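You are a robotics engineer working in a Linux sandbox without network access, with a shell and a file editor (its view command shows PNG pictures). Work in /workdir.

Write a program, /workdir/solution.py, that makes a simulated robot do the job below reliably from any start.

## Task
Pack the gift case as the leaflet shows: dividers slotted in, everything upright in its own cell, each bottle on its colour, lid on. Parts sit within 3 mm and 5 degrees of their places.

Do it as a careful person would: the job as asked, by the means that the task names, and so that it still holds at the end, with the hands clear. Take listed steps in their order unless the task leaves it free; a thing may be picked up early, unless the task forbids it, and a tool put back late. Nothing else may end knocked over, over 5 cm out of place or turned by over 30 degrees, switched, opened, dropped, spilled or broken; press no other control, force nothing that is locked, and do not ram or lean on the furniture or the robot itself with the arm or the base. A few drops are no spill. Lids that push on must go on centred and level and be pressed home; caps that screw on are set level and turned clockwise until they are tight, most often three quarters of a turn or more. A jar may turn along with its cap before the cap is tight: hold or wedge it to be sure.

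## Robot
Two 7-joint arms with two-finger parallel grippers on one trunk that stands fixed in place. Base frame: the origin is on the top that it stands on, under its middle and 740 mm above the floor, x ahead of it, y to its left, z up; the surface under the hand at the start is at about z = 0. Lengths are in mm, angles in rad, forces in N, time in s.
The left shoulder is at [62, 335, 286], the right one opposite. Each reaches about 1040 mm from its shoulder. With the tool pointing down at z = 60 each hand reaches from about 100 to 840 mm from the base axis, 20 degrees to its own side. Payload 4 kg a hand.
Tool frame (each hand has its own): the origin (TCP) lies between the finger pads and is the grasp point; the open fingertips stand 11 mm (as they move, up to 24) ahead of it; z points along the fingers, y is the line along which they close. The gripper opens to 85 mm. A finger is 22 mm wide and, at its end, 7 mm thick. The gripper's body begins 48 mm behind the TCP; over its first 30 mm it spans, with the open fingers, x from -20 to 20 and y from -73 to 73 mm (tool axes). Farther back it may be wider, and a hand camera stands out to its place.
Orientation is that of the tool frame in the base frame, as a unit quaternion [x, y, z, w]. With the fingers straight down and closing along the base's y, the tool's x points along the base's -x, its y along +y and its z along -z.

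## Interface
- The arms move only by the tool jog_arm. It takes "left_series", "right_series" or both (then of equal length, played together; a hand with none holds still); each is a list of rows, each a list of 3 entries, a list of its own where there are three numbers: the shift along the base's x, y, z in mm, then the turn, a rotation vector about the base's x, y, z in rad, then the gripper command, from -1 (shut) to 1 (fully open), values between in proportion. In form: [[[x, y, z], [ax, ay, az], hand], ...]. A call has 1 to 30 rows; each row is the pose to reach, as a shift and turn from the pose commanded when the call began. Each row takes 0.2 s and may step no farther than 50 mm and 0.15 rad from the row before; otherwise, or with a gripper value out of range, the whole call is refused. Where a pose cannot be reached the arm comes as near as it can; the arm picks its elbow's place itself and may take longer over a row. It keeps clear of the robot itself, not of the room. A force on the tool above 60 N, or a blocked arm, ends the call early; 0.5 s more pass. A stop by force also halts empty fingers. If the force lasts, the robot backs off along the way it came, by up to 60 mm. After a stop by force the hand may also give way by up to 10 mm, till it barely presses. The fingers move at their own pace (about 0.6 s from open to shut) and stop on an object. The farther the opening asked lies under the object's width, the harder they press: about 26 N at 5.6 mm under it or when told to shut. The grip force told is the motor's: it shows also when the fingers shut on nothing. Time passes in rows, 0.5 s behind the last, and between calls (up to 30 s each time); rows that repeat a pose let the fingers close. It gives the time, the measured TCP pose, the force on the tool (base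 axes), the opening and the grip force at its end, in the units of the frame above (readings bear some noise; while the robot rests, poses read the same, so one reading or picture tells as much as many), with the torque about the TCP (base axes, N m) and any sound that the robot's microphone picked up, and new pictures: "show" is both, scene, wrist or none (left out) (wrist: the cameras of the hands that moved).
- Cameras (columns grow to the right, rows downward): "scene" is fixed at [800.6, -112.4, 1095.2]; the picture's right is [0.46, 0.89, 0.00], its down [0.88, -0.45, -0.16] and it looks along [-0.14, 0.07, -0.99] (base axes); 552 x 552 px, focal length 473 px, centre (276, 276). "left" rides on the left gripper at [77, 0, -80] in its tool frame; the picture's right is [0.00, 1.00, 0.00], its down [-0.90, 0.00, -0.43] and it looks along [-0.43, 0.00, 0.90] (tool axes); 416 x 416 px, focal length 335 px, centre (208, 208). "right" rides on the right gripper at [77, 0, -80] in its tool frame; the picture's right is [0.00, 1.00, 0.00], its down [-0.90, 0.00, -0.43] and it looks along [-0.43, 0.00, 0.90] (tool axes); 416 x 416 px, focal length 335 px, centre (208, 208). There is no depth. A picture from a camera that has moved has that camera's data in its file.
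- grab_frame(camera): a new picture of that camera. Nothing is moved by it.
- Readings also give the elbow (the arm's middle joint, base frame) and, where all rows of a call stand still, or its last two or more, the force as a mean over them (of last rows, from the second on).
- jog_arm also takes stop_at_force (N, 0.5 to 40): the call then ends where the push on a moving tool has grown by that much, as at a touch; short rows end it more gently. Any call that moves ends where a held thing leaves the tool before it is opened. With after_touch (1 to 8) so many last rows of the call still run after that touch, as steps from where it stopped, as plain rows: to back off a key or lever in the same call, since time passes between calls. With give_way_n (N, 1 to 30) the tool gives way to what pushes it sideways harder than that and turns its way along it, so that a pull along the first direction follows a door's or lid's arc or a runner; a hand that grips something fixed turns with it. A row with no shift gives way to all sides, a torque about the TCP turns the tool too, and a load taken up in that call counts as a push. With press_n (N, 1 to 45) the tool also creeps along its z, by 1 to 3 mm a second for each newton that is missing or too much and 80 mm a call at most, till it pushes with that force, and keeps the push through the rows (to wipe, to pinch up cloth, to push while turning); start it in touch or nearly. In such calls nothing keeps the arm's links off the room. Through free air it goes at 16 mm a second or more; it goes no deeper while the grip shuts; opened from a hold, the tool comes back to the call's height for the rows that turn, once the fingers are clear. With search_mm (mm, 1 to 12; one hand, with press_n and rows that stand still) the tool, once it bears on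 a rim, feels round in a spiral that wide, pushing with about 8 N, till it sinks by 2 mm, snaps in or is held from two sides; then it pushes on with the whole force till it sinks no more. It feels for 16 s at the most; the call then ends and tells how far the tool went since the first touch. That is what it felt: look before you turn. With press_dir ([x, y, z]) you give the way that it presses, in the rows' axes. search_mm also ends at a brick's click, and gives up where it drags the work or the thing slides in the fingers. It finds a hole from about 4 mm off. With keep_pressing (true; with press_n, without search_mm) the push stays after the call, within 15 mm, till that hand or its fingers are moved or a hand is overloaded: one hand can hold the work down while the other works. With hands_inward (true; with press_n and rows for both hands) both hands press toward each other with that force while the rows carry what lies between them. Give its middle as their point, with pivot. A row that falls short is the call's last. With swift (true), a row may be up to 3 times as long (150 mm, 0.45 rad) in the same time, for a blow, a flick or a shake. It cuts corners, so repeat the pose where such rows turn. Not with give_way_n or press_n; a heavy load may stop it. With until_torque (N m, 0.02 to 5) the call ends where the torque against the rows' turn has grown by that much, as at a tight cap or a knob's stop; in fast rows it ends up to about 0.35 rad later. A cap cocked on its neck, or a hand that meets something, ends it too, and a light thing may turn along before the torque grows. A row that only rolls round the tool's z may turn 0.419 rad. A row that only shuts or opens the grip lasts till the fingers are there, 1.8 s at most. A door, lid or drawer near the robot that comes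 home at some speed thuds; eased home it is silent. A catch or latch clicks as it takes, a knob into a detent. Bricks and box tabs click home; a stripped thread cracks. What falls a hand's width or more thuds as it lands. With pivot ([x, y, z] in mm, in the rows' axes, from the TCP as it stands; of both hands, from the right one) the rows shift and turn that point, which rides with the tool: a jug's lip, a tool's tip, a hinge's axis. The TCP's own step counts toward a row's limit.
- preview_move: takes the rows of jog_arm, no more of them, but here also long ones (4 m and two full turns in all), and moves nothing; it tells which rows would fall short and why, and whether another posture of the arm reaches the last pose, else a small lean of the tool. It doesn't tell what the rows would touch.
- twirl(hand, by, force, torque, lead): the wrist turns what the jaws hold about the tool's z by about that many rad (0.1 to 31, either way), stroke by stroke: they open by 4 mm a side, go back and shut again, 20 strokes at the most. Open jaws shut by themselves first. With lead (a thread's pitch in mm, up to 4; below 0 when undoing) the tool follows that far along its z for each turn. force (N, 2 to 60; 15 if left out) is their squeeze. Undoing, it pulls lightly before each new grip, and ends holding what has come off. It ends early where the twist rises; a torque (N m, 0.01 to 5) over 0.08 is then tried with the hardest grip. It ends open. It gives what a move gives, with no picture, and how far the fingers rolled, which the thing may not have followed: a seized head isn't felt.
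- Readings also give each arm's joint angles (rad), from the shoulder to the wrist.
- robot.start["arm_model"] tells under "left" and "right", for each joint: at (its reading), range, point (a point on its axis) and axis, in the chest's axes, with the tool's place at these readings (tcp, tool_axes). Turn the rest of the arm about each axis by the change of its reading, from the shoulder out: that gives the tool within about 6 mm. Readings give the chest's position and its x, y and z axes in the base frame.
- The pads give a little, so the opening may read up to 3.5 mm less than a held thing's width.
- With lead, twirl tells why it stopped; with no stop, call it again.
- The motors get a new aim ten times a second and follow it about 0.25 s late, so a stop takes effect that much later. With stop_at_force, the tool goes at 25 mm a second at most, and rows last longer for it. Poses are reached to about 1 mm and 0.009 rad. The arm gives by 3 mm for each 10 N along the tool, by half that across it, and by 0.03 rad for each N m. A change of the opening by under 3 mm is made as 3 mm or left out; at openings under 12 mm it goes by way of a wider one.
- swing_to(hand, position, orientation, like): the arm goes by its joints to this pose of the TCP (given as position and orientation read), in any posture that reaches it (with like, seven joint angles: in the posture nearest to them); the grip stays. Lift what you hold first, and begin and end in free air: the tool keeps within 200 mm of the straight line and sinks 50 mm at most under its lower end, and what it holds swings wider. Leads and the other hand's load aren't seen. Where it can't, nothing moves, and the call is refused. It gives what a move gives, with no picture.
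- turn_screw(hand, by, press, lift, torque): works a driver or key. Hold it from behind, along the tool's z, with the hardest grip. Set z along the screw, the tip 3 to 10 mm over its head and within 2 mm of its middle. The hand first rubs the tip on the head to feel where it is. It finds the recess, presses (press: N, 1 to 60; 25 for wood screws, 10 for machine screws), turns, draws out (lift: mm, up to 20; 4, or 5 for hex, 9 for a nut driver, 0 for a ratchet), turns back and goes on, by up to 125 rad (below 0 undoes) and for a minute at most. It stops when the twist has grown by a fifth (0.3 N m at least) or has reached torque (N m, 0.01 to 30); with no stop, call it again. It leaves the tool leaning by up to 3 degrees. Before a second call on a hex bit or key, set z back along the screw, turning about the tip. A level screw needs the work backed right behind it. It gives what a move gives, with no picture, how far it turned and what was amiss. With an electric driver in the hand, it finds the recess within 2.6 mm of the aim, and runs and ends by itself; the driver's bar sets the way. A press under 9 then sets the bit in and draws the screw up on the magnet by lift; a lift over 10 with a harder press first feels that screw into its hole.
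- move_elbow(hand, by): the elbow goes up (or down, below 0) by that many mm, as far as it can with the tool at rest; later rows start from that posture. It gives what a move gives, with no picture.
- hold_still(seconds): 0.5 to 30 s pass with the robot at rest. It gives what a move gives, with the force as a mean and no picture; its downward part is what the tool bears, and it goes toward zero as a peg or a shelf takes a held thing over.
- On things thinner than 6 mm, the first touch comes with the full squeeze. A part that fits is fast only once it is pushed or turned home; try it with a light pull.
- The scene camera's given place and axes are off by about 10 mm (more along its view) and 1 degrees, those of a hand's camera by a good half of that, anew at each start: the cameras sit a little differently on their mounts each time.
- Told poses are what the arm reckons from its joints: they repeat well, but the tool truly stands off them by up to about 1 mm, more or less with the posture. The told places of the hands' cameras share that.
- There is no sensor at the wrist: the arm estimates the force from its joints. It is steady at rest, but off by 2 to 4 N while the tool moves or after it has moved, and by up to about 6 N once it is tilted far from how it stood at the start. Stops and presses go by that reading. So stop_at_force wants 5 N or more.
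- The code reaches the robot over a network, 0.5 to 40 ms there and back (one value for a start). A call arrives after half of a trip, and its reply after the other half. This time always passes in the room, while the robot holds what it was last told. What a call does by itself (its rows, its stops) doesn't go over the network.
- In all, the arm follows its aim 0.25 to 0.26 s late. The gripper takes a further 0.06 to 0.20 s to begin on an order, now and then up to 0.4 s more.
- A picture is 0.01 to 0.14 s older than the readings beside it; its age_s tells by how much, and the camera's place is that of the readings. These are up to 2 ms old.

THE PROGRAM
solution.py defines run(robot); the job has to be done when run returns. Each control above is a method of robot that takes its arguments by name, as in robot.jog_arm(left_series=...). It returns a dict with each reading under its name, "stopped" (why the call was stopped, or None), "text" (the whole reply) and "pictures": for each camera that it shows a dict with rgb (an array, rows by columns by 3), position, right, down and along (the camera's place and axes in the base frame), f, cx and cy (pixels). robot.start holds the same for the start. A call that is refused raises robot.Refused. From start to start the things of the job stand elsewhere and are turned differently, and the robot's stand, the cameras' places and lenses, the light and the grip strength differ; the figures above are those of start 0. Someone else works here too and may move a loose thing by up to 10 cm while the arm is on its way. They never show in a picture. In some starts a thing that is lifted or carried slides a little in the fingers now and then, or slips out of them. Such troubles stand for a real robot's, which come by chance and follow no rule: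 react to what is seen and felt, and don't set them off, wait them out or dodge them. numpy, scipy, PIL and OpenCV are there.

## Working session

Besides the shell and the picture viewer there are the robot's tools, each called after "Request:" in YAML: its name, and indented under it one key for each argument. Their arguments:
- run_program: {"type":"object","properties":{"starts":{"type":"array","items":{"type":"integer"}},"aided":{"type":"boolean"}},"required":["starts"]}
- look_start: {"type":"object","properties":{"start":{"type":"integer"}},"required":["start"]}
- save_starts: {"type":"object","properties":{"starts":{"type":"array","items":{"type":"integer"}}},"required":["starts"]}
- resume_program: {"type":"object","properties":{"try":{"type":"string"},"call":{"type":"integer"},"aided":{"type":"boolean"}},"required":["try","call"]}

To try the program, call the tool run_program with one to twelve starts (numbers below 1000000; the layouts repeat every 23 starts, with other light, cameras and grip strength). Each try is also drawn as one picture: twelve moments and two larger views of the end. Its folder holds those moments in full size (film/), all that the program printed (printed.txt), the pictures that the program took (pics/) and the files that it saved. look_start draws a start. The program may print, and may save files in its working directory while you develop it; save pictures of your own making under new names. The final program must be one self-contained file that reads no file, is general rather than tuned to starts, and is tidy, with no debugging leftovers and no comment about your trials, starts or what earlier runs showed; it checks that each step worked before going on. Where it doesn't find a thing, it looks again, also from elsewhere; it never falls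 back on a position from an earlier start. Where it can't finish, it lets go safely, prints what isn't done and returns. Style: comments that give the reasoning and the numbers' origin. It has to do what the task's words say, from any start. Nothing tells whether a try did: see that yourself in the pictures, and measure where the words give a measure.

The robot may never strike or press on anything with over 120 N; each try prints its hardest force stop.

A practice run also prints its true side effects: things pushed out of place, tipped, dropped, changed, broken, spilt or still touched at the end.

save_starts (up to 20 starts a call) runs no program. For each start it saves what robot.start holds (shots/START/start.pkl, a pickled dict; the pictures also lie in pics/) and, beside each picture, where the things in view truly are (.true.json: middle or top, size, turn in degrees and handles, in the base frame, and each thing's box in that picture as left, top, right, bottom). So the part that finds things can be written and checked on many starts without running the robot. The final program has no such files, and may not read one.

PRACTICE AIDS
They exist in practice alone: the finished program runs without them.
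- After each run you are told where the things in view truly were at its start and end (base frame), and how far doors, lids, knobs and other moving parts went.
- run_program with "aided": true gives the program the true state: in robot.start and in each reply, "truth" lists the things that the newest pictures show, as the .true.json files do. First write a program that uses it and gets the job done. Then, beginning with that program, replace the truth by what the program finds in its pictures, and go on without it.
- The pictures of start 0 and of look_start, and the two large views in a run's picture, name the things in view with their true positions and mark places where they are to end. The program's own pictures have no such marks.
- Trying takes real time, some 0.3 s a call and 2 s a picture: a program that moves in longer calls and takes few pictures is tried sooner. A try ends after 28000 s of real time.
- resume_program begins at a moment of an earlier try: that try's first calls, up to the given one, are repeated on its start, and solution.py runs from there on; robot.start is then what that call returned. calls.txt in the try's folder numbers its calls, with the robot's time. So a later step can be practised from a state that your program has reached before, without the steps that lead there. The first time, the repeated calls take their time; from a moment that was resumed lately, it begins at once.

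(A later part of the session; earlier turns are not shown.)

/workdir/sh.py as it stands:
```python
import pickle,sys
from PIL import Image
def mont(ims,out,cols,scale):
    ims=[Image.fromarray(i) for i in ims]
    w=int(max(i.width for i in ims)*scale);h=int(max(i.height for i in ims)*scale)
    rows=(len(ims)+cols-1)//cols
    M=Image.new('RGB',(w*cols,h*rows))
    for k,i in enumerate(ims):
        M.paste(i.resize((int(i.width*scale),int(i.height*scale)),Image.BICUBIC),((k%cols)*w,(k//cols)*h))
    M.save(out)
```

View /workdir/v/a.png

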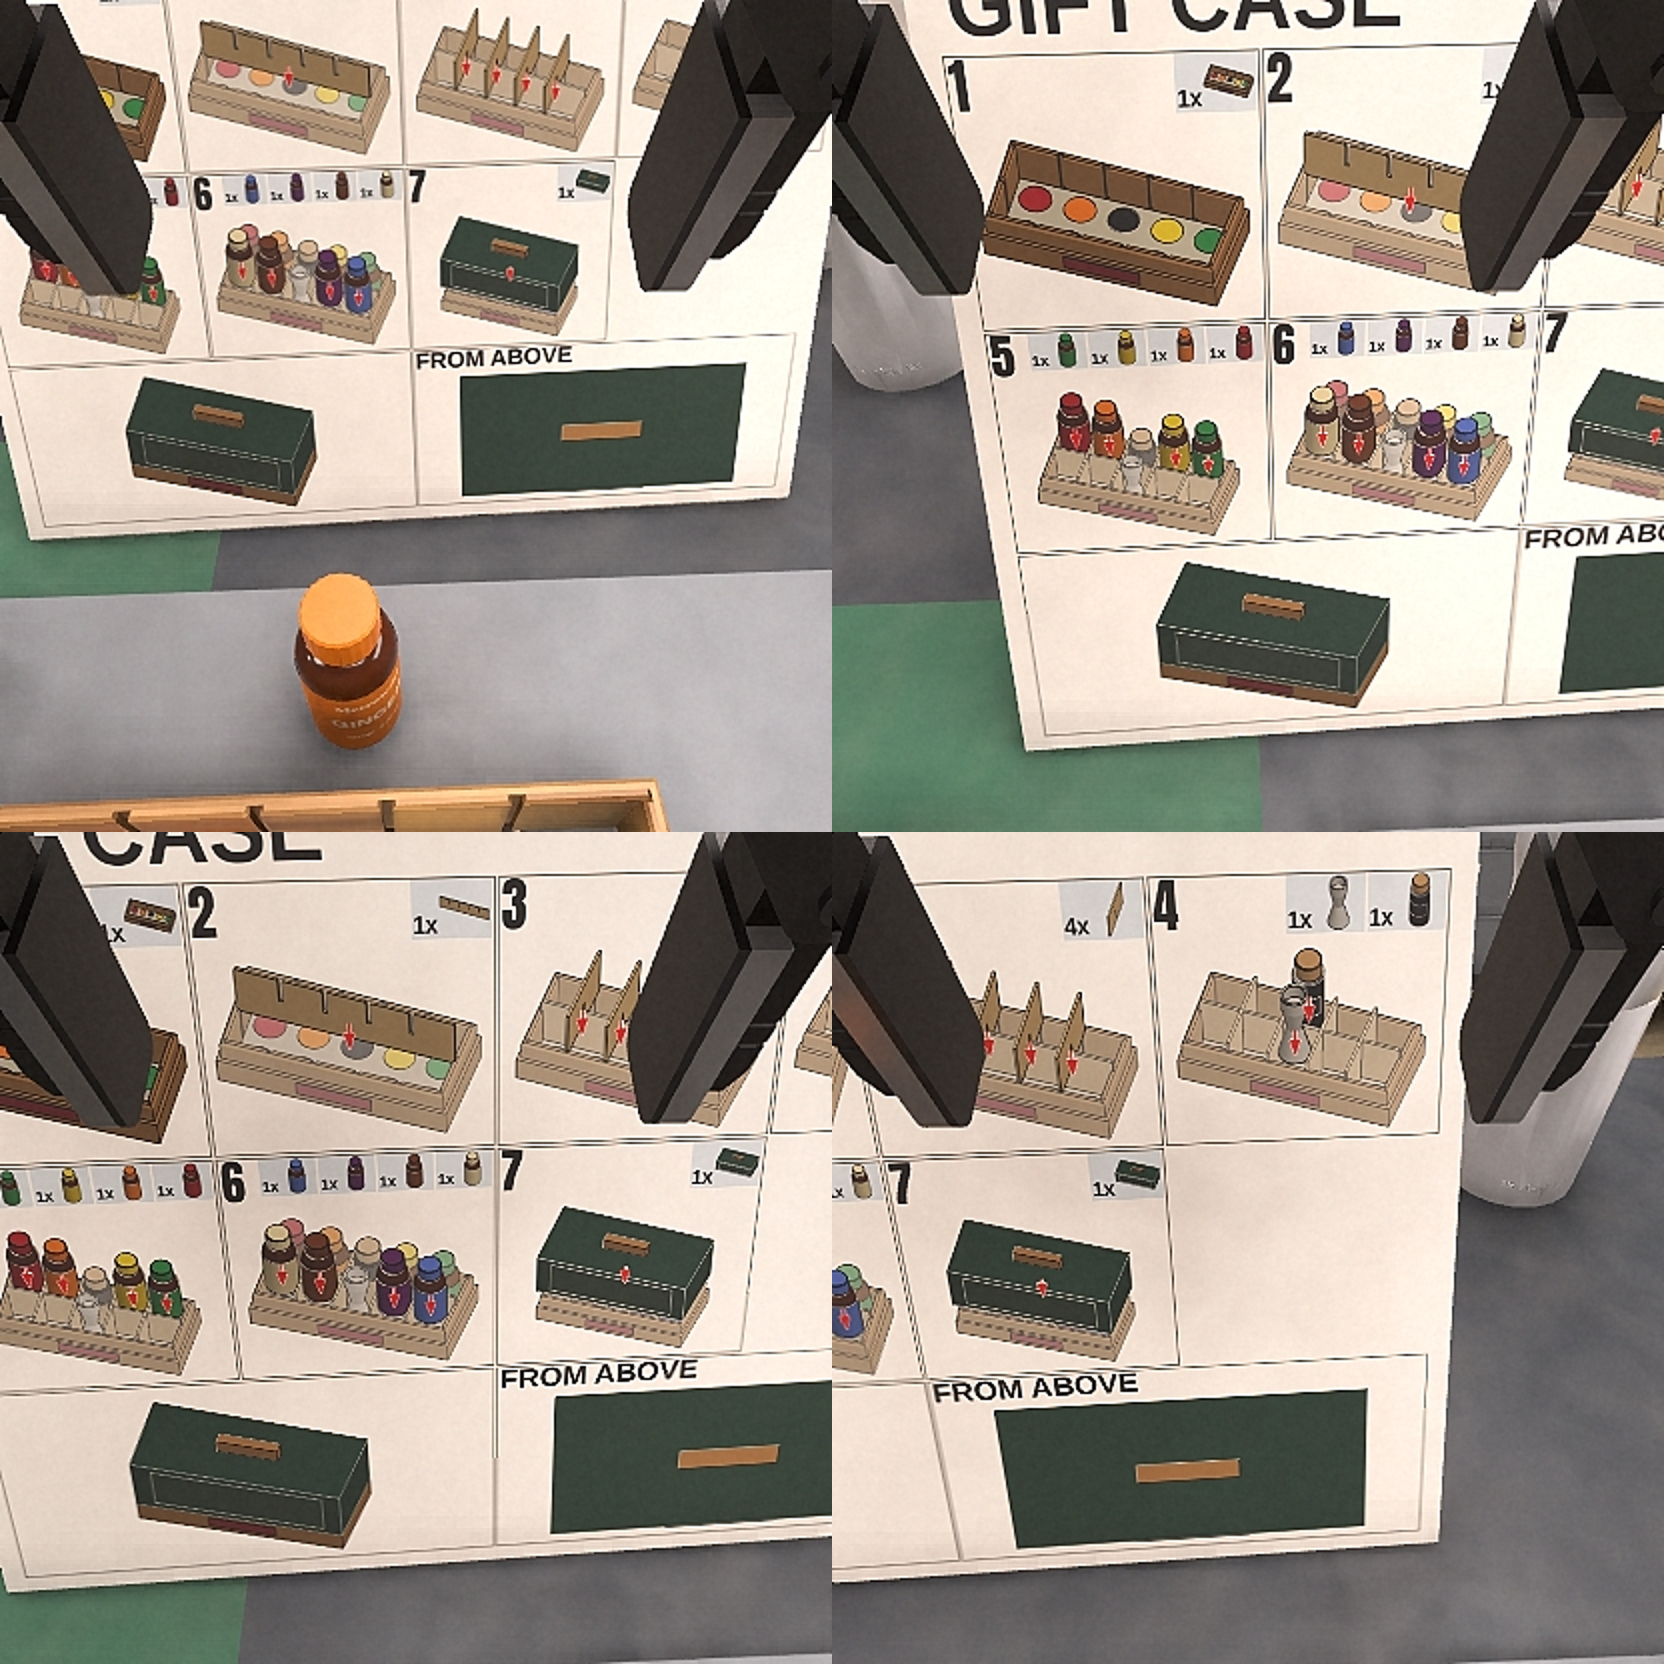

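View /workdir/v/c.png

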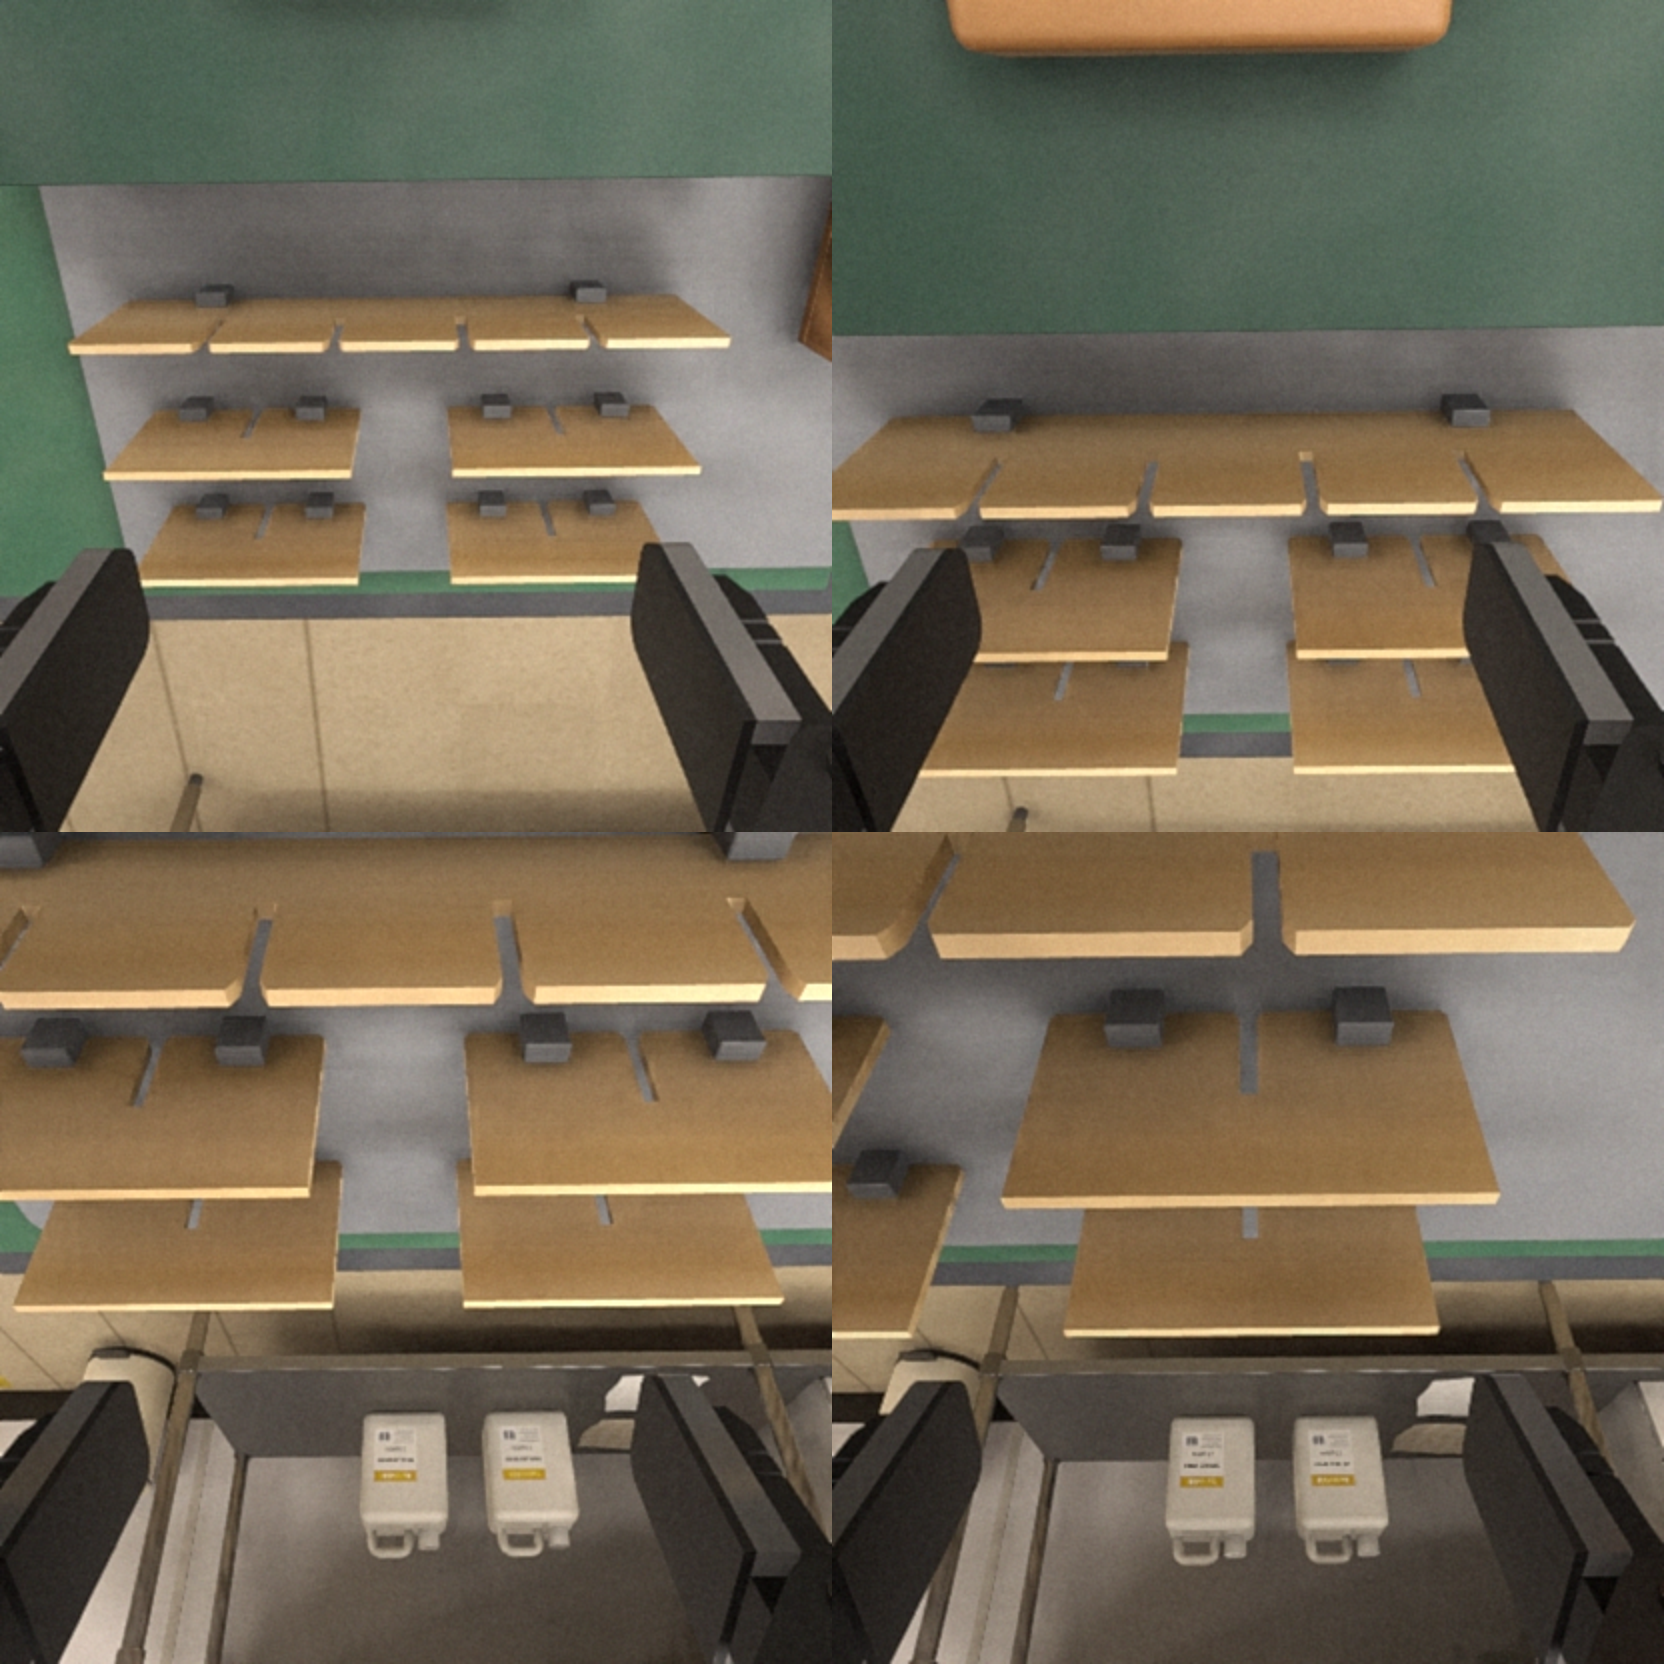

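View /workdir/v/d.png

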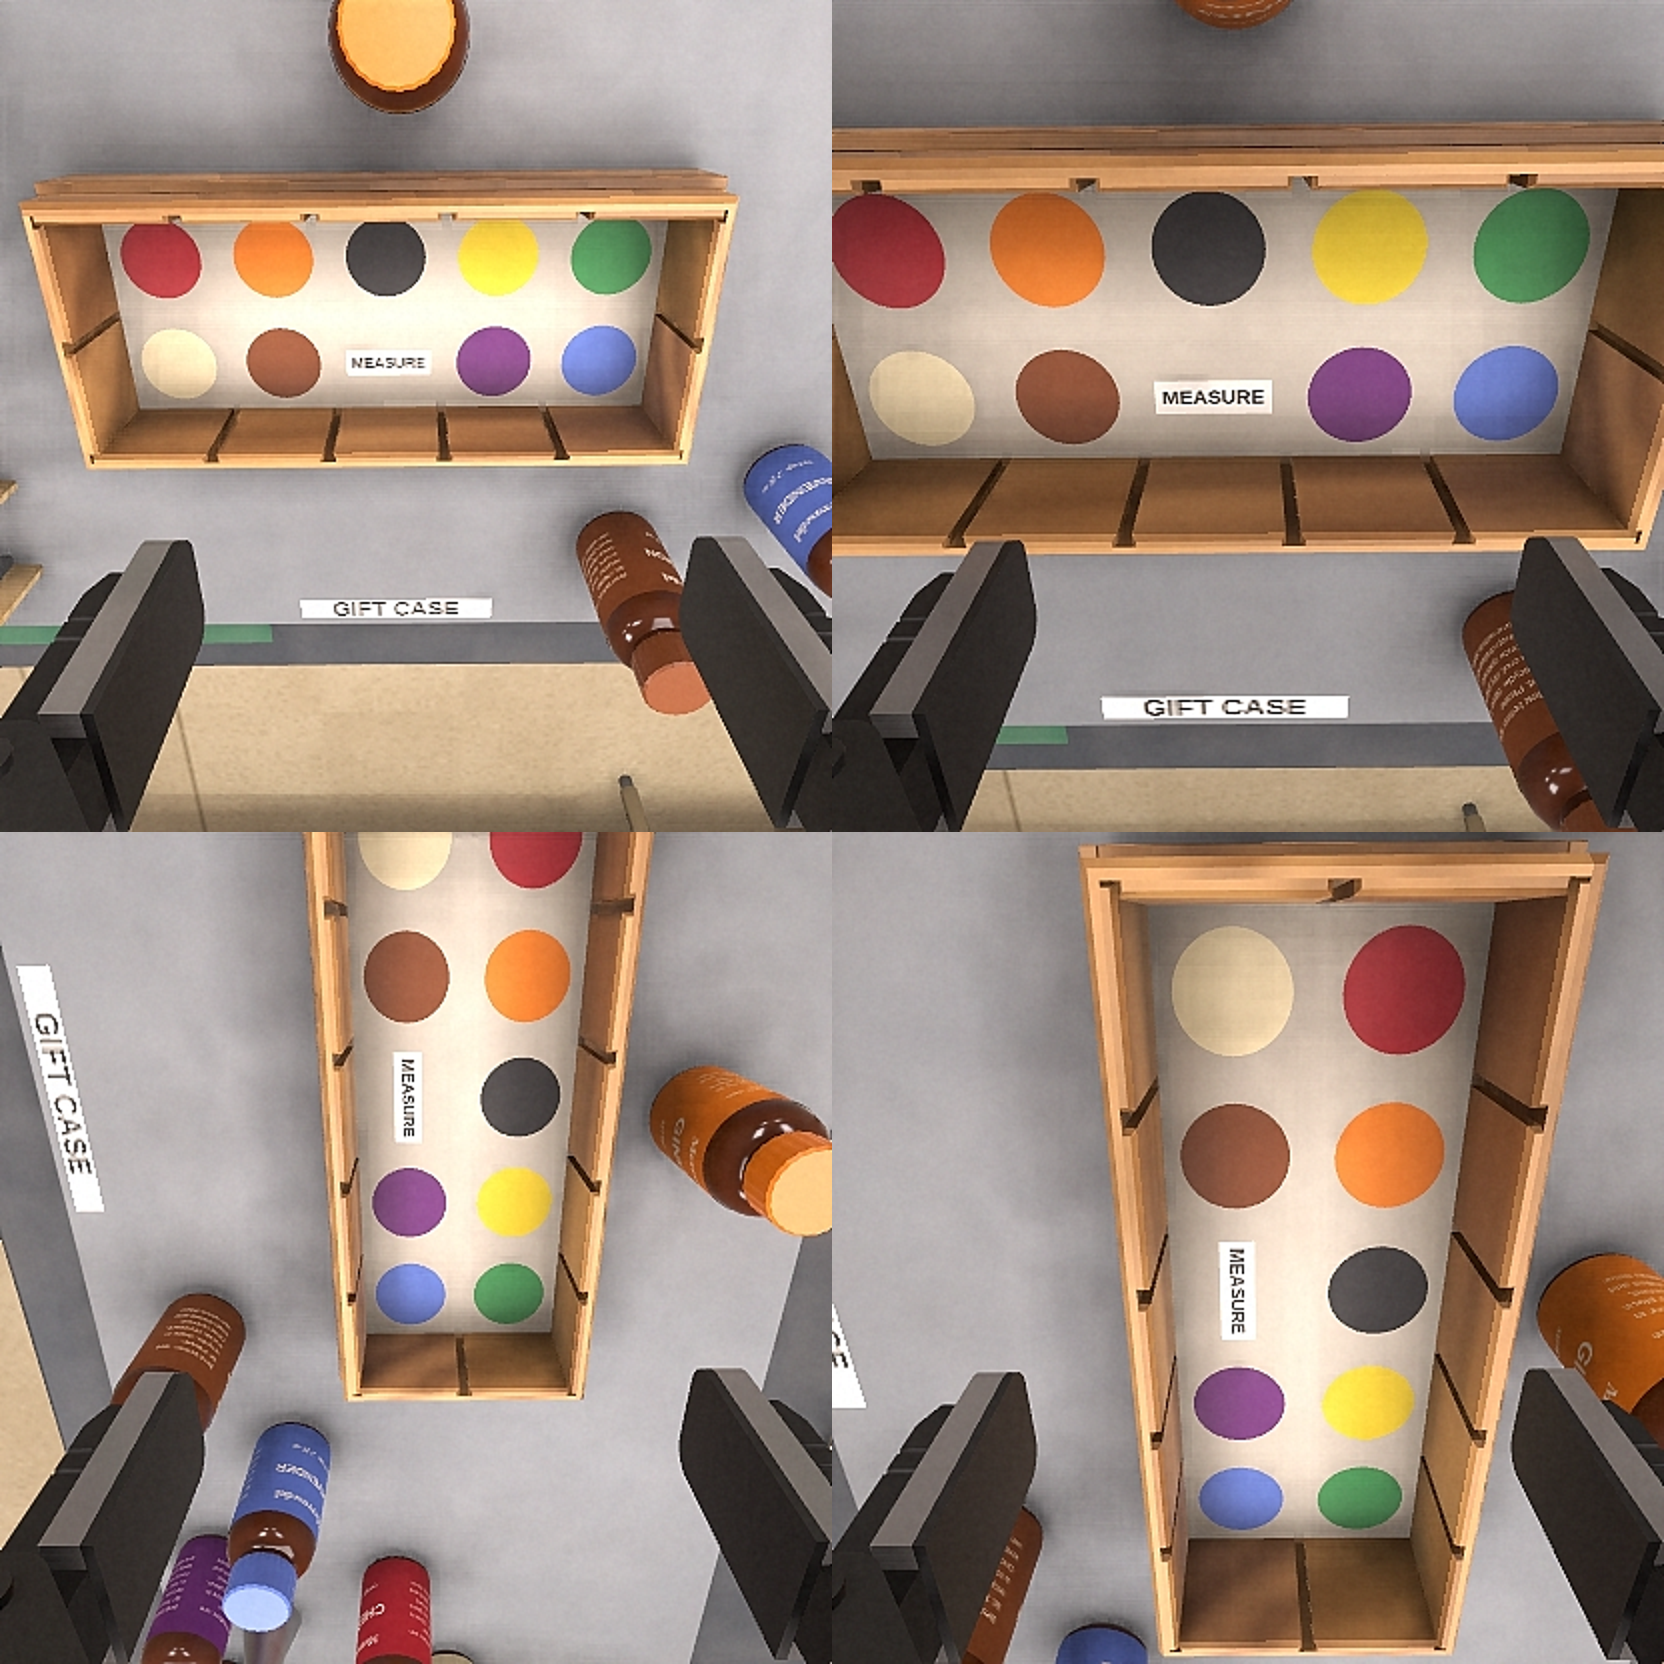

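```bash
cd /workdir; cat > solution.py <<'E'
import numpy as np, pickle
from scipy.spatial.transform import Rotation as Rot

DOWN = Rot.from_quat([0,1,0,0])
def ori(yaw, pitch=0.0, roll=0.0):
    return Rot.from_euler('z', yaw) * Rot.from_euler('y', pitch) * Rot.from_euler('x', roll)* DOWN

class Arm:
    def __init__(s, robot, side):
        s.r=robot; s.side=side
        s.p=np.array(robot.start[side+'_position'],float)
        s.R=Rot.from_quat(robot.start[side+'_orientation'])
        s.g=1.0
    def go(s,p,R=None,g=None,show=None,extra=0,**kw):
        p=np.array(p,float); R=s.R if R is None else R
        if g is not None: s.g=g
        d=p-s.p; rv=(R*s.R.inv()).as_rotvec()
        n=max(1,int(np.ceil(max(np.linalg.norm(d)/40,np.linalg.norm(rv)/0.14))))
        rows=[[list(d*(k+1)/n),list(rv*(k+1)/n),s.g] for k in range(n)]
        rows+=rows[-1:]*extra
        a={s.side+'_series':rows}
        if show: a['show']=show
        o=s.r.jog_arm(**a,**kw)
        s.p=p; s.R=R
        s.rep(o)
        return o
    def rep(s,o,tag=''):
        e=(Rot.from_quat(o[s.side+'_orientation'])*s.R.inv()).as_rotvec()
        print(tag,s.side,o['t'],np.round(s.p,1),np.round(np.array(o[s.side+'_position'])-s.p,1),np.round(e*1000,1),o[s.side+'_force'],o[s.side+'_width'],o['stopped'])
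shots={}
def run(robot):
    L=Arm(robot,'left'); R=Arm(robot,'right')
    def snap(n,a):
        o=robot.grab_frame(camera=a.side); shots[n]=dict(o); a.rep(o,'snap') if a.side+'_position' in o else print(o.keys())
    C=np.array([520,-20,12.])
    def view(a,yaw,h,pitch=0,off=(0,0)):
        Rr=ori(yaw,pitch)
        cam=Rr.apply([77,0,-80]); al=Rr.apply([-0.4314,0,0.9022]); dn=Rr.apply([-0.9022,0,-0.4314])
        al=al-0.1*dn
        p=C+np.array([*off,0])-al*(h/-al[2])-cam
        return p,Rr
    R.go([450,-380,330])
    for a,sg in ((L,1),(R,-1)):
        for k,(yaw,h,pitch) in enumerate([(0,270,0),(0,220,0.3),(0.8,240,0),(1.57,260,0),(1.57,230,0.3),(2.3,240,0),(3.1,250,0),(3.1,220,0.3),(1.57,330,0),(0,330,0)]):
            p,Rr=view(a,sg*yaw,h,pitch)
            o=a.go(p,Rr,extra=2,show='wrist'); shots[f'{a.side}{k}']=dict(o)
            if k==0:
                a.rep(robot.hold_still(seconds=1),'hold'); a.rep(robot.hold_still(seconds=1),'hold'); snap(a.side+'0b',a)
                for d in ([0.3,0,0],[0.3,0,0],[0.3,0,0],[-0.3,0,0],[-0.3,0,0],[0,0.5,0],[0,0.5,0],[0,-0.5,0],[0,0,-1],[0,0,-1],[0,0,-5],[0,0,-5]):
                    a.go(a.p+d)
        a.go([450,sg*380,330],ori(0))
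    # the left camera looks at the right gripper
    R.go([520,-60,260],ori(-np.pi/2))
    L.go([520,110,230],ori(0)); L.go([520,70,200],ori(-np.pi/2+np.pi*0.0+0.0) if False else ori(0))
    pickle.dump(shots,open('shots.pkl','wb'))
E
sed -i '/the left camera looks/,+2d' solution.py; tail -4 solution.py
```

```text
                for d in ([0.3,0,0],[0.3,0,0],[0.3,0,0],[-0.3,0,0],[-0.3,0,0],[0,0.5,0],[0,0.5,0],[0,-0.5,0],[0,0,-1],[0,0,-1],[0,0,-5],[0,0,-5]):
                    a.go(a.p+d)
        a.go([450,sg*380,330],ori(0))
    pickle.dump(shots,open('shots.pkl','wb'))
```

Request:
run_program:
  starts: [0]
  aided: true

```text
start 0: the program ran to its end; ended at 77 s after 53 calls; force stops 0; side effects: none; picture: runs/005_start0/film.png
truly, at the start (base frame, mm): long divider middle [560.0, -320.0, 36.0], turned 90.0 degrees; short divider middle [660.0, -385.0, 36.0], turned 90.0 degrees; short divider middle [660.0, -255.0, 36.0], turned 90.0 degrees; short divider middle [610.0, -385.0, 36.0], turned 90.0 degrees; short divider middle [610.0, -255.0, 36.0], turned 90.0 degrees; cherry gift bottle middle [558.0, 254.0, 55.0], turned 67.0 degrees; ginger gift bottle middle [429.0, -22.0, 55.0], turned 122.0 degrees; lemon gift bottle middle [448.0, 366.0, 55.0], turned -41.0 degrees; mint gift bottle middle [673.0, 348.0, 55.0], turned -170.0 degrees; vanilla gift bottle middle [528.0, 339.0, 55.0], turned -38.0 degrees; cinnamon gift bottle middle [646.0, 80.0, 55.0], turned -148.0 degrees; elderberry gift bottle middle [663.0, 236.0, 55.0], turned 177.0 degrees; lavender gift bottle middle [610.0, 156.0, 55.0], turned -48.0 degrees; recipe tube middle [608.0, 398.0, 53.0], turned -91.0 degrees; bar measure middle [635.0, 290.0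, 51.0], turned 90.0 degrees; gift case lid middle [450.0, -320.0, 56.0], turned 90.0 degrees
truly, at the end (base frame, mm): long divider middle [560.0, -320.0, 36.0], turned 90.0 degrees; short divider middle [660.0, -385.0, 36.0], turned 90.0 degrees; short divider middle [660.0, -255.0, 36.0], turned 90.0 degrees; short divider middle [610.0, -385.0, 36.0], turned 90.0 degrees; short divider middle [610.0, -255.0, 36.0], turned 90.0 degrees; cherry gift bottle middle [558.0, 254.0, 55.0], turned 67.0 degrees; ginger gift bottle middle [429.0, -22.0, 55.0], turned 122.0 degrees; lemon gift bottle middle [448.0, 366.0, 55.0], turned -41.0 degrees; mint gift bottle middle [673.0, 348.0, 55.0], turned -170.0 degrees; vanilla gift bottle middle [528.0, 339.0, 55.0], turned -38.0 degrees; cinnamon gift bottle middle [646.0, 80.0, 55.0], turned -148.0 degrees; elderberry gift bottle middle [663.0, 236.0, 55.0], turned 177.0 degrees; lavender gift bottle middle [610.0, 156.0, 55.0], turned -48.0 degrees; recipe tube middle [608.0, 398.0, 53.0], turned -91.0 degrees; bar measure middle [635.0, 290.0, 51.0], turned 90.0 degrees; gift case lid middle [450.0, -320.0, 56.0], turned 90.0 degrees
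 -20.  262. ] [-0.3  0.1  0.3] [-2. -2. -2.] [1.4, -2.4, 0.3] 85.2 None
 left 38.9 [450. 380. 330.] [0.2 0.7 0.4] [-4. -4. -2.] [-0.4, -2.2, 1.0] 85.2 None
 right 42.6 [499.6 -20.  202. ] [ 0.3 -0.1 -0.1] [ 0. -2. -2.] [-0.8, 1.0, -1.5] 85.2 None
hold right 44.1 [499.6 -20.  202. ] [0.3 0.1 0. ] [ 0. -2. -2.] [-0.8, 1.0, -1.7] 85.2 None
hold right 45.6 [499.6 -20.  202. ] [0.3 0.1 0. ] [ 0. -2. -2.] [-0.9, 1.1, -1.5] 85.2 None
dict_keys(['stopped', 'text', 'taken', 'truth', 'pictures'])
 right 46.3 [499.9 -20.  202. ] [0.  0.1 0. ] [ 0. -2. -2.] [-0.7, 1.0, -1.7] 85.2 None
 right 47.0 [500.2 -20.  202. ] [-0.3  0.1  0. ] [ 0. -2. -2.] [-0.8, 1.1, -1.5] 85.2 None
 right 47.8 [500.5 -20.  202. ] [-0.6  0.1  0. ] [ 0. -2. -2.] [-0.8, 1.0, -1.5] 85.2 None
 right 48.5 [500.2 -20.  202. ] [-0.3  0.1  0. ] [ 0. -2. -2.] [-0.8, 1.1, -1.5] 85.2 None
 right 49.2 [499.9 -20.  202. ] [0.  0.1 0. ] [ 0. -2. -2.] [-0.8, 1.1, -1.5] 85.2 None
 right 49.9 [499.9 -19.5 202. ] [ 0.  -0.4  0. ] [ 0. -2. -2.] [-0.8, 1.1, -1.6] 85.2 None
 right 50.6 [499.9 -19.  202. ] [0.5 0.1 0. ] [ 0. -2. -2.] [-1.1, 0.0, -2.2] 85.2 None
 right 51.3 [499.9 -19.5 202. ] [0.5 0.5 0. ] [ 0. -2. -2.] [-1.1, -0.1, -2.2] 85.2 None
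 right 52.0 [499.9 -19.5 201. ] [ 0.5  0.4 -0.2] [ 0. -2. -2.] [-0.8, -0.1, -2.0] 85.2 None
 right 52.8 [499.9 -19.5 200. ] [ 0.6  0.3 -0.4] [ 0. -2. -2.] [-0.4, 0.1, -2.1] 85.2 None
 right 53.5 [499.9 -19.5 195. ] [ 0.3  0.4 -0.2] [ 0.  0. -2.] [0.1, 1.0, -0.2] 85.2 None
 right 54.2 [499.9 -19.5 190. ] [ 0.2 -0.2 -0.2] [ 0. -2. -2.] [-0.5, 0.8, -1.5] 85.2 None
 right 55.7 [559.7 -20.  132.8] [ 0.1  0.4 -0.5] [ 4.  -2.9 -0.6] [0.1, -2.2, -3.2] 85.2 None
 right 58.0 [513.3 -13.1 172. ] [0.5 0.1 0.3] [-0.8 -1.8 -1.1] [1.0, 0.7, -2.9] 85.2 None
 right 60.2 [520.   -3.2 192. ] [0.4 0.3 0. ] [-0.   2.8  0.6] [-0.4, 0.5, -1.6] 85.2 None
 right 61.7 [520.  -59.2 142.8] [ 0.4  0.1 -0. ] [-0.4 -4.6  1.4] [-1.7, -1.4, -3.1] 85.2 None
 right 63.8 [526.4 -12.8 172. ] [ 0.6  0.6 -0.8] [-0.2 -4.5  1.6] [0.0, 0.7, -0.6] 85.2 None
 right 65.9 [533.2 -19.5 182. ] [ 0.8 -0.   0.3] [ 0.  -2.   2.4] [-1.2, -0.7, -2.0] 85.2 None
 right 67.5 [480.3 -21.7 132.8] [ 0.6 -0.  -0. ] [ 0.2  0.9 -3.1] [-0.2, 0.8, -2.2] 85.2 None
 right 70.8 [520.   22.1 262. ] [ 0.1 -0.6 -0.2] [ 4.2  1.4 -0.8] [-0.7, 0.1, -2.9] 85.2 None
 right 74.1 [477.9 -20.  262. ] [-0.3  0.2 -0.2] [ 2. -2. -2.] [0.8, -0.1, -2.3] 85.2 None
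 right 76.6 [ 450. -380.  330.] [-0.4 -0.3  0. ] [ 4. -2.  2.] [1.5, 0.8, -0.9] 85.2 None
```

```bash
cd /workdir; python3 - <<'E'
import pickle,numpy as np
from scipy.spatial.transform import Rotation as Rot
from sh import mont
S=pickle.load(open('runs/005_start0/shots.pkl','rb'))
np.set_printoptions(precision=4,suppress=True,linewidth=200)
print(S['left0b']['text'],S['left0b']['taken'],len(S['left0b']['truth']),S['left0b']['pictures'].keys())
print(S['left0']['text'], S['left0'].keys())
for k,o in S.items():
    if k.endswith('b'): continue
    side=k[:-1]; c=o['pictures'][side]
    R=Rot.from_quat(o[side+'_orientation']); p=np.array(o[side+'_position'])
    print(k,R.inv().apply(c['position']-p),R.inv().apply(c['right']),R.inv().apply(c['along']),c['f'],c['age_s'])
mont([S[f'{s}{k}']['pictures'][s]['rgb'] for s in('left','right') for k in range(10)],'v/a.png',5,0.8)
E
```

```text
taken  16 dict_keys(['left'])
t: 4.2
left_position: [498.9, -19.3, 202.0]
left_orientation: [0.0, 1.0, 0.0, 0.0]
left_force: [-0.2, -0.8, -0.6]
left_mean force: [0.14, -0.95, -0.96]
left_torque: [0.14, -0.02, -0.02]
left_width: 85.2
left_grip_force: 0.0
left_joint angles: [0.525, 0.698, -0.281, 1.216, 0.188, 1.251, 2.34]
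left_elbow: [296.1, 200.1, 609.0]
right_position: [450.4, -379.0, 329.9]
right_orientation: [0.001, 1.0, 0.0, 0.001]
right_force: [-0.3, 0.1, -3.4]
right_mean force: [-0.42, 0.12, -3.3]
right_torque: [-0.04, -0.09, 0.12]
right_width: 85.2
right_grip_force: 0.0
right_joint angles: [-0.969, 0.466, -1.29, 1.531, 0.449, 1.48, 2.808]
right_elbow: [156.1, -487.0, 665.0]
left joints allow a turn about the tool's z of: [1.047, -6.109]
chest position: [-0.1, 0.1, 285.8]
chest axes: [[1.0, 0.0, 0.0], [0.0, 1.0, 0.0], [0.0, 0.0, 1.0]] dict_keys(['stopped', 'text', 't', 'left_position', 'left_orientation', 'left_force', 'left_mean force', 'left_torque', 'left_width', 'left_grip_force', 'left_joint angles', 'left_elbow', 'right_position', 'right_orientation', 'right_force', 'right_mean force', 'right_torque', 'right_width', 'right_grip_force', 'right_joint angles', 'right_elbow', "left joints allow a turn about the tool's z of", 'chest position', 'chest axes', 'truth', 'pictures'])
left0 [ 75.9  -0.4 -78.2] [ 0.      1.     -0.0003] [-0.4309  0.0003  0.9024] 334.8 0.046
left1 [ 75.5805  -0.548  -78.5214] [ 0.0004  1.     -0.0005] [-0.4308  0.0006  0.9025] 334.8 0.046
left2 [ 76.4592  -1.1896 -77.9401] [0.0005 1.     0.001 ] [-0.4312 -0.0008  0.9023] 334.8 0.035
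left3 [ 77.4974  -1.0192 -78.3   ] [0.0005 1.     0.0006] [-0.4309 -0.0004  0.9024] 334.8 0.037
left4 [ 76.9664  -1.0597 -78.3106] [0.0009 1.     0.0013] [-0.4299 -0.0008  0.903 ] 334.8 0.019
left5 [ 78.242   -0.4133 -78.1366] [0.0013 1.     0.0002] [-0.4316  0.0004  0.902 ] 334.8 0.031
left6 [ 77.9789   0.7507 -78.0917] [-0.0002  0.9999  0.001 ] [-0.4291 -0.001   0.9033] 334.8 0.044
left7 [ 77.6851   0.1135 -77.9776] [ 0.0009  1.     -0.0005] [-0.4303  0.0009  0.9027] 334.8 0.022
left8 [ 77.5782  -0.9    -78.5198] [0.001  1.     0.0014] [-0.4287 -0.0009  0.9034] 334.8 0.03
left9 [ 76.4425  -0.5098 -78.4523] [0.0014 1.     0.0004] [-0.4305  0.0004  0.9026] 334.8 0.038
right0 [ 76.4397   0.247  -80.553 ] [ 0.0015  1.     -0.0002] [-0.4303  0.0009  0.9027] 334.8 0.036
right1 [ 76.8334   0.3653 -80.8491] [0.0021 1.     0.0008] [-0.4307  0.0002  0.9024] 334.8 0.019
right2 [ 77.0832   0.4042 -80.3418] [ 0.0013  1.0001 -0.0008] [-0.4311  0.0013  0.9024] 334.8 0.041
right3 [ 77.1995   0.2818 -80.401 ] [ 0.0004  1.     -0.0005] [-0.43    0.0006  0.9028] 334.8 0.044
right4 [ 77.5144   0.1698 -80.5095] [ 0.0012  1.     -0.    ] [-0.4309  0.0006  0.9023] 334.8 0.035
right5 [ 77.1789  -0.2283 -80.883 ] [ 0.0003  1.     -0.0004] [-0.4302  0.0004  0.9027] 334.8 0.048
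right6 [ 76.9409  -0.1199 -80.5464] [-0.0003  1.0001  0.0003] [-0.4294 -0.0004  0.903 ] 334.8 0.05
right7 [ 77.234   -0.403  -80.6231] [0.0014 1.     0.0008] [-0.4305 -0.      0.9025] 334.8 0.018
right8 [ 77.3422   0.0859 -80.4727] [-0.0003  1.     -0.001 ] [-0.4312  0.0008  0.9023] 334.8 0.05
right9 [ 76.7385   0.0079 -80.8536] [ 0.0014  1.     -0.0001] [-0.4313  0.0008  0.9023] 334.8 0.025
```

View /workdir/v/a.png

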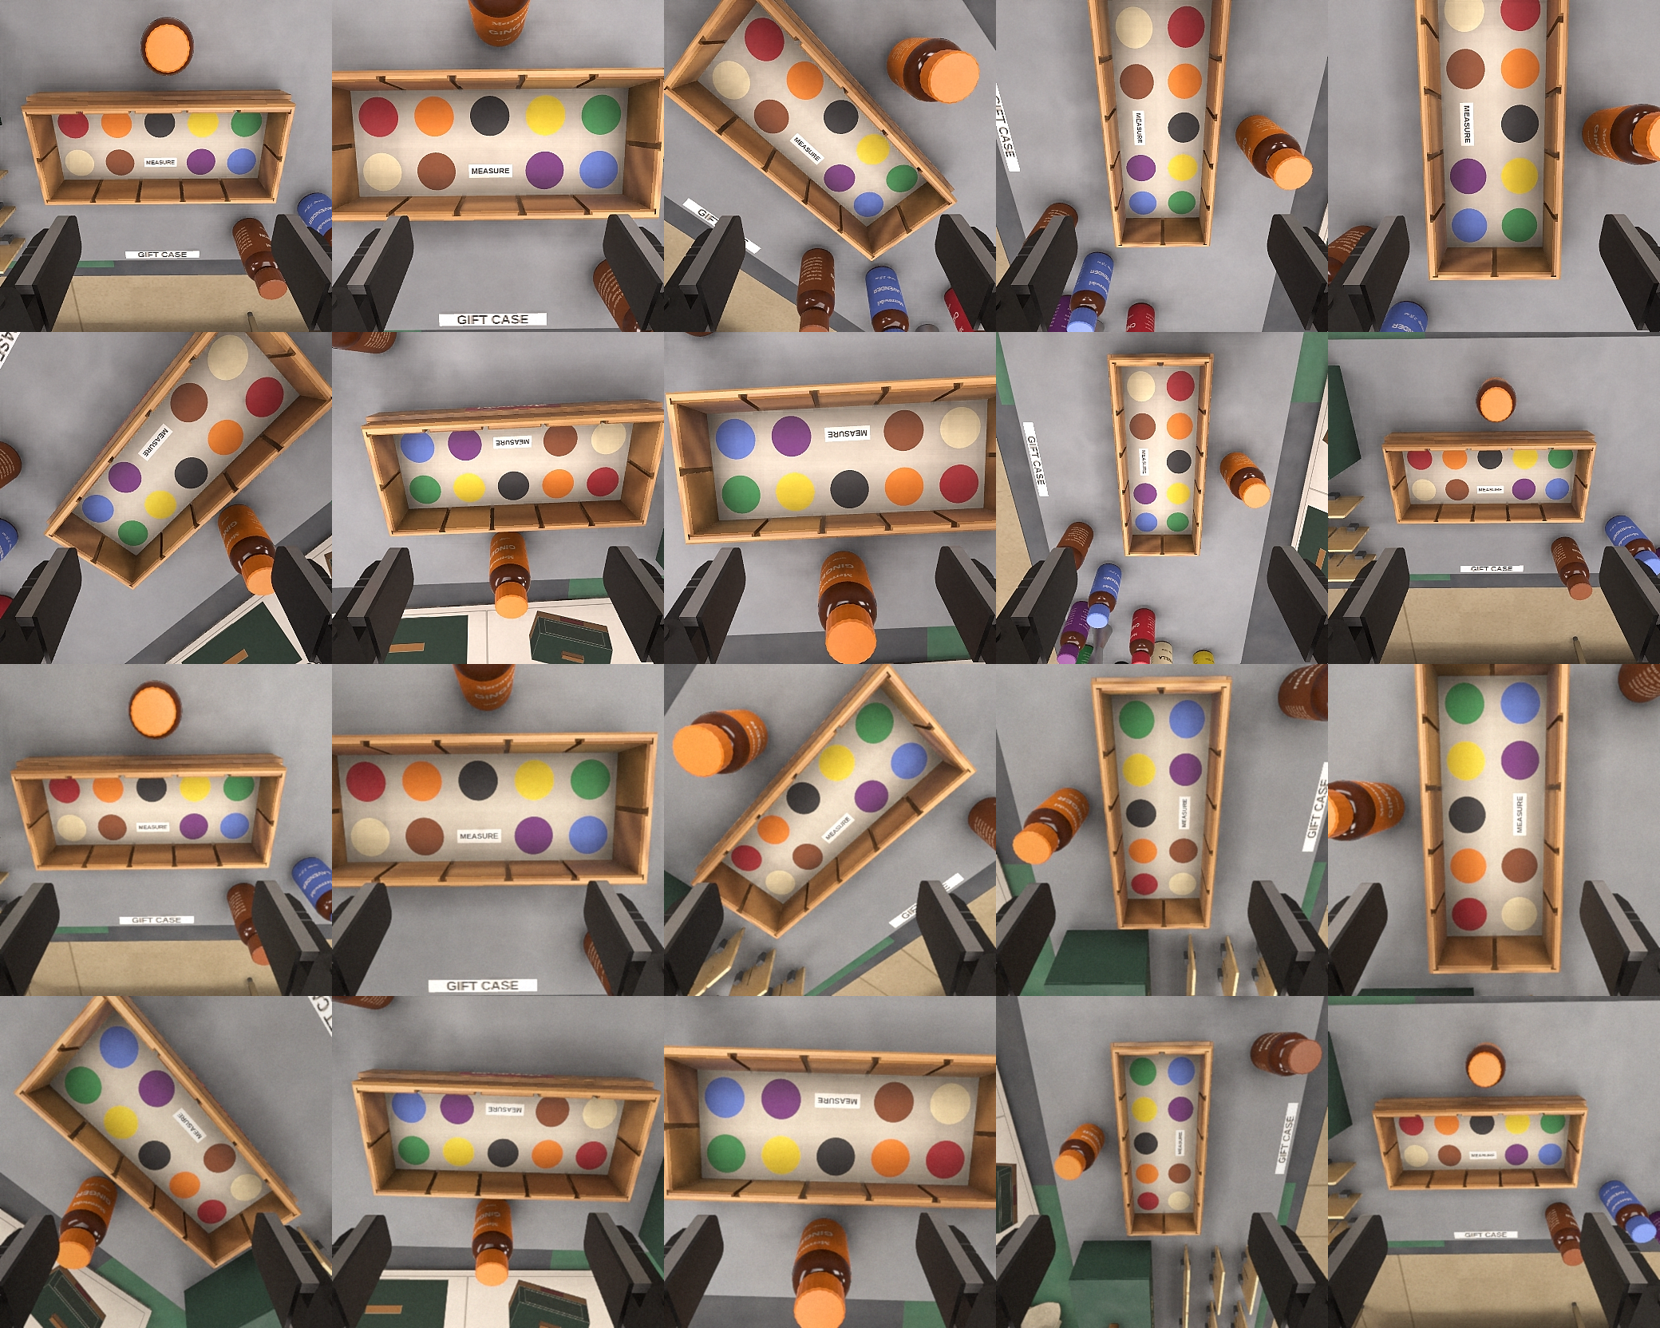

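```bash
cd /workdir; cat > ba0.py <<'E'
import pickle,numpy as np,cv2
from scipy.spatial.transform import Rotation as Rot
from scipy.optimize import least_squares
from scipy.ndimage import map_coordinates, gaussian_filter
np.set_printoptions(precision=3,suppress=True,linewidth=200)
S=pickle.load(open('runs/005_start0/shots.pkl','rb'))
def camRt(o,side,m,mode):
    c=o['pictures'][side]
    Rc=np.array([c['right'],c['down'],c['along']]).T
    Rc=Rot.from_matrix(Rc).as_matrix()
    p=c['position']
    if mode:
        M=np.array([[0,1,0],[-0.9022,0,-0.4314],[-0.4314,0,0.9022]]).T
        p=np.array(o[side+'_position'])+Rc@M.T@np.array([77,0,-80.])
    return Rc@Rot.from_rotvec(m[3:6]).as_matrix(),p+Rc@m[:3]
def proj(Rt,P,f,k=0):
    R,t=Rt; q=(P-t)@R; x=q[...,:2]/q[...,2:]
    x=x*(1+k*(x**2).sum(-1,keepdims=True))
    return x*f+207.5
cells=[(i,j) for i in (-1,1) for j in range(-2,3) if (i,j)!=(1,0)]
th=np.linspace(0,2*np.pi,48,endpoint=False)
def circ(x,sc=1):
    cx,cy,z,yaw,px,py,r=x
    out=[]
    for i,j in cells:
        c=np.array([i*px/2,j*py]); c=np.array([[np.cos(yaw),-np.sin(yaw)],[np.sin(yaw),np.cos(yaw)]])@c+[cx,cy]
        out.append(np.c_[c[0]+sc*r*np.cos(th),c[1]+sc*r*np.sin(th),np.full(len(th),z)])
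    return np.concatenate(out)
def measure(img,uv,n,rng):
    s=np.arange(-rng,rng+.01,0.25)
    pts=uv[:,None]+s[None,:,None]*n[:,None]
    prof=np.stack([map_coordinates(img[...,c],[pts[...,1],pts[...,0]],order=1,mode='nearest') for c in range(3)],-1)
    g=np.linalg.norm(prof[:,4:]-prof[:,:-4],axis=-1); s=s[2:-2]
    k=g.argmax(1); ok=(k>1)&(k<len(s)-2)&(uv>3).all(1)&(uv<412).all(1)
    k=np.clip(k,2,len(s)-3); I=np.arange(len(k))
    a,b,c=g[I,k-2],g[I,k],g[I,k+2]
    d=s[k]+0.5*np.clip(0.5*(a-c)/(a-2*b+c-1e-9),-1,1)
    return d,ok&(b>8)
for mode in (0,1):
  for side in ('left','right'):
    V=[S[f'{side}{k}'] for k in range(10)]
    if mode==0:
        M=np.array([[0,1,0],[-0.9022,0,-0.4314],[-0.4314,0,0.9022]]).T
        print(np.array([camRt(o,side,np.zeros(6),0)[1]-camRt(o,side,np.zeros(6),1)[1] for o in V]).T)
    imgs=[gaussian_filter(o['pictures'][side]['rgb'].astype(float),(0.7,0.7,0)) for o in V]
    x=np.r_[520,-20,14,0,45,45,16, np.zeros(6),334.8,0]
    for rng in (16,12,8,5,3,2.5,2.5):
        obs=[]
        for o,im in zip(V,imgs):
            Rt=camRt(o,side,x[7:13],mode)
            uv=proj(Rt,circ(x[:7]),x[13],x[14]); u2=proj(Rt,circ(x[:7],1.01),x[13],x[14])
            tg=uv.reshape(9,48,2); tg=(np.roll(tg,1,1)-np.roll(tg,-1,1)).reshape(-1,2); n=np.c_[tg[:,1],-tg[:,0]]; n/=np.linalg.norm(n,axis=1,keepdims=True)
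            d,ok=measure(im,uv,n,rng)
            obs.append((uv+d[:,None]*n,n,ok))
        def res(x,split=False):
            r=[((proj(camRt(o,side,x[7:13],mode),circ(x[:7]),x[13],x[14])-p)*n).sum(1)[ok] for o,(p,n,ok) in zip(V,obs)]
            if split: return r
            return np.concatenate(r+[[(x[13]-334.8)*(100 if rng>3 else .01),x[14]*(1e5 if rng>3 else 1)]])
        x=least_squares(res,x,loss='cauchy',f_scale=rng/6,x_scale=np.r_[1,1,1,.01,1,1,1,1,1,1,.01,.01,.01,1,.01]).x
    print(mode,side,x,[round(float(np.median(abs(r))),2) for r in res(x,True)])
E
python3 ba0.py
```

```text
[[ 1.06   0.85   1.26   1.03   1.102  1.057  1.155  1.349  0.94   0.485]
 [-0.374 -0.476 -0.481 -0.541 -0.636 -0.701 -0.707 -0.282 -0.804 -0.431]
 [-1.844 -1.871 -2.074 -1.744 -1.711 -1.851 -2.105 -1.795 -1.71  -1.623]]
0 left [526.235 -30.875  13.208  -0.004  44.951  44.965  15.907  -3.572   0.814  -2.452  -0.005  -0.005   0.011 335.357  -0.001] [0.16, 0.13, 0.13, 0.12, 0.11, 0.13, 0.13, 0.14, 0.12, 0.16]
[[0.467 0.341 0.332 0.352 0.266 0.047 0.104 0.118 0.144 0.253]
 [0.38  0.457 0.475 0.319 0.39  0.324 0.175 0.36  0.352 0.124]
 [0.459 0.726 0.311 0.28  0.611 0.784 0.376 0.614 0.457 0.842]]
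0 right [525.543 -29.748  15.176   0.003  44.955  44.928  15.753   5.647   1.021  -0.878   0.002  -0.005   0.009 335.394   0.01 ] [0.15, 0.12, 0.13, 0.15, 0.16, 0.11, 0.28, 0.14, 0.16, 0.15]
1 left [525.129 -30.365  14.198  -0.002  44.787  44.799  15.847  -3.928   0.982  -1.04   -0.003  -0.004   0.01  335.611   0.003] [0.16, 0.13, 0.14, 0.12, 0.12, 0.15, 0.15, 0.12, 0.13, 0.14]
1 right [525.2   -30.185  14.589  -0.007  44.884  44.852  15.725   6.072   1.301  -1.118   0.003  -0.007   0.018 336.397   0.009] [0.14, 0.14, 0.13, 0.15, 0.12, 0.2, 0.15, 0.13, 0.15, 0.16]
```

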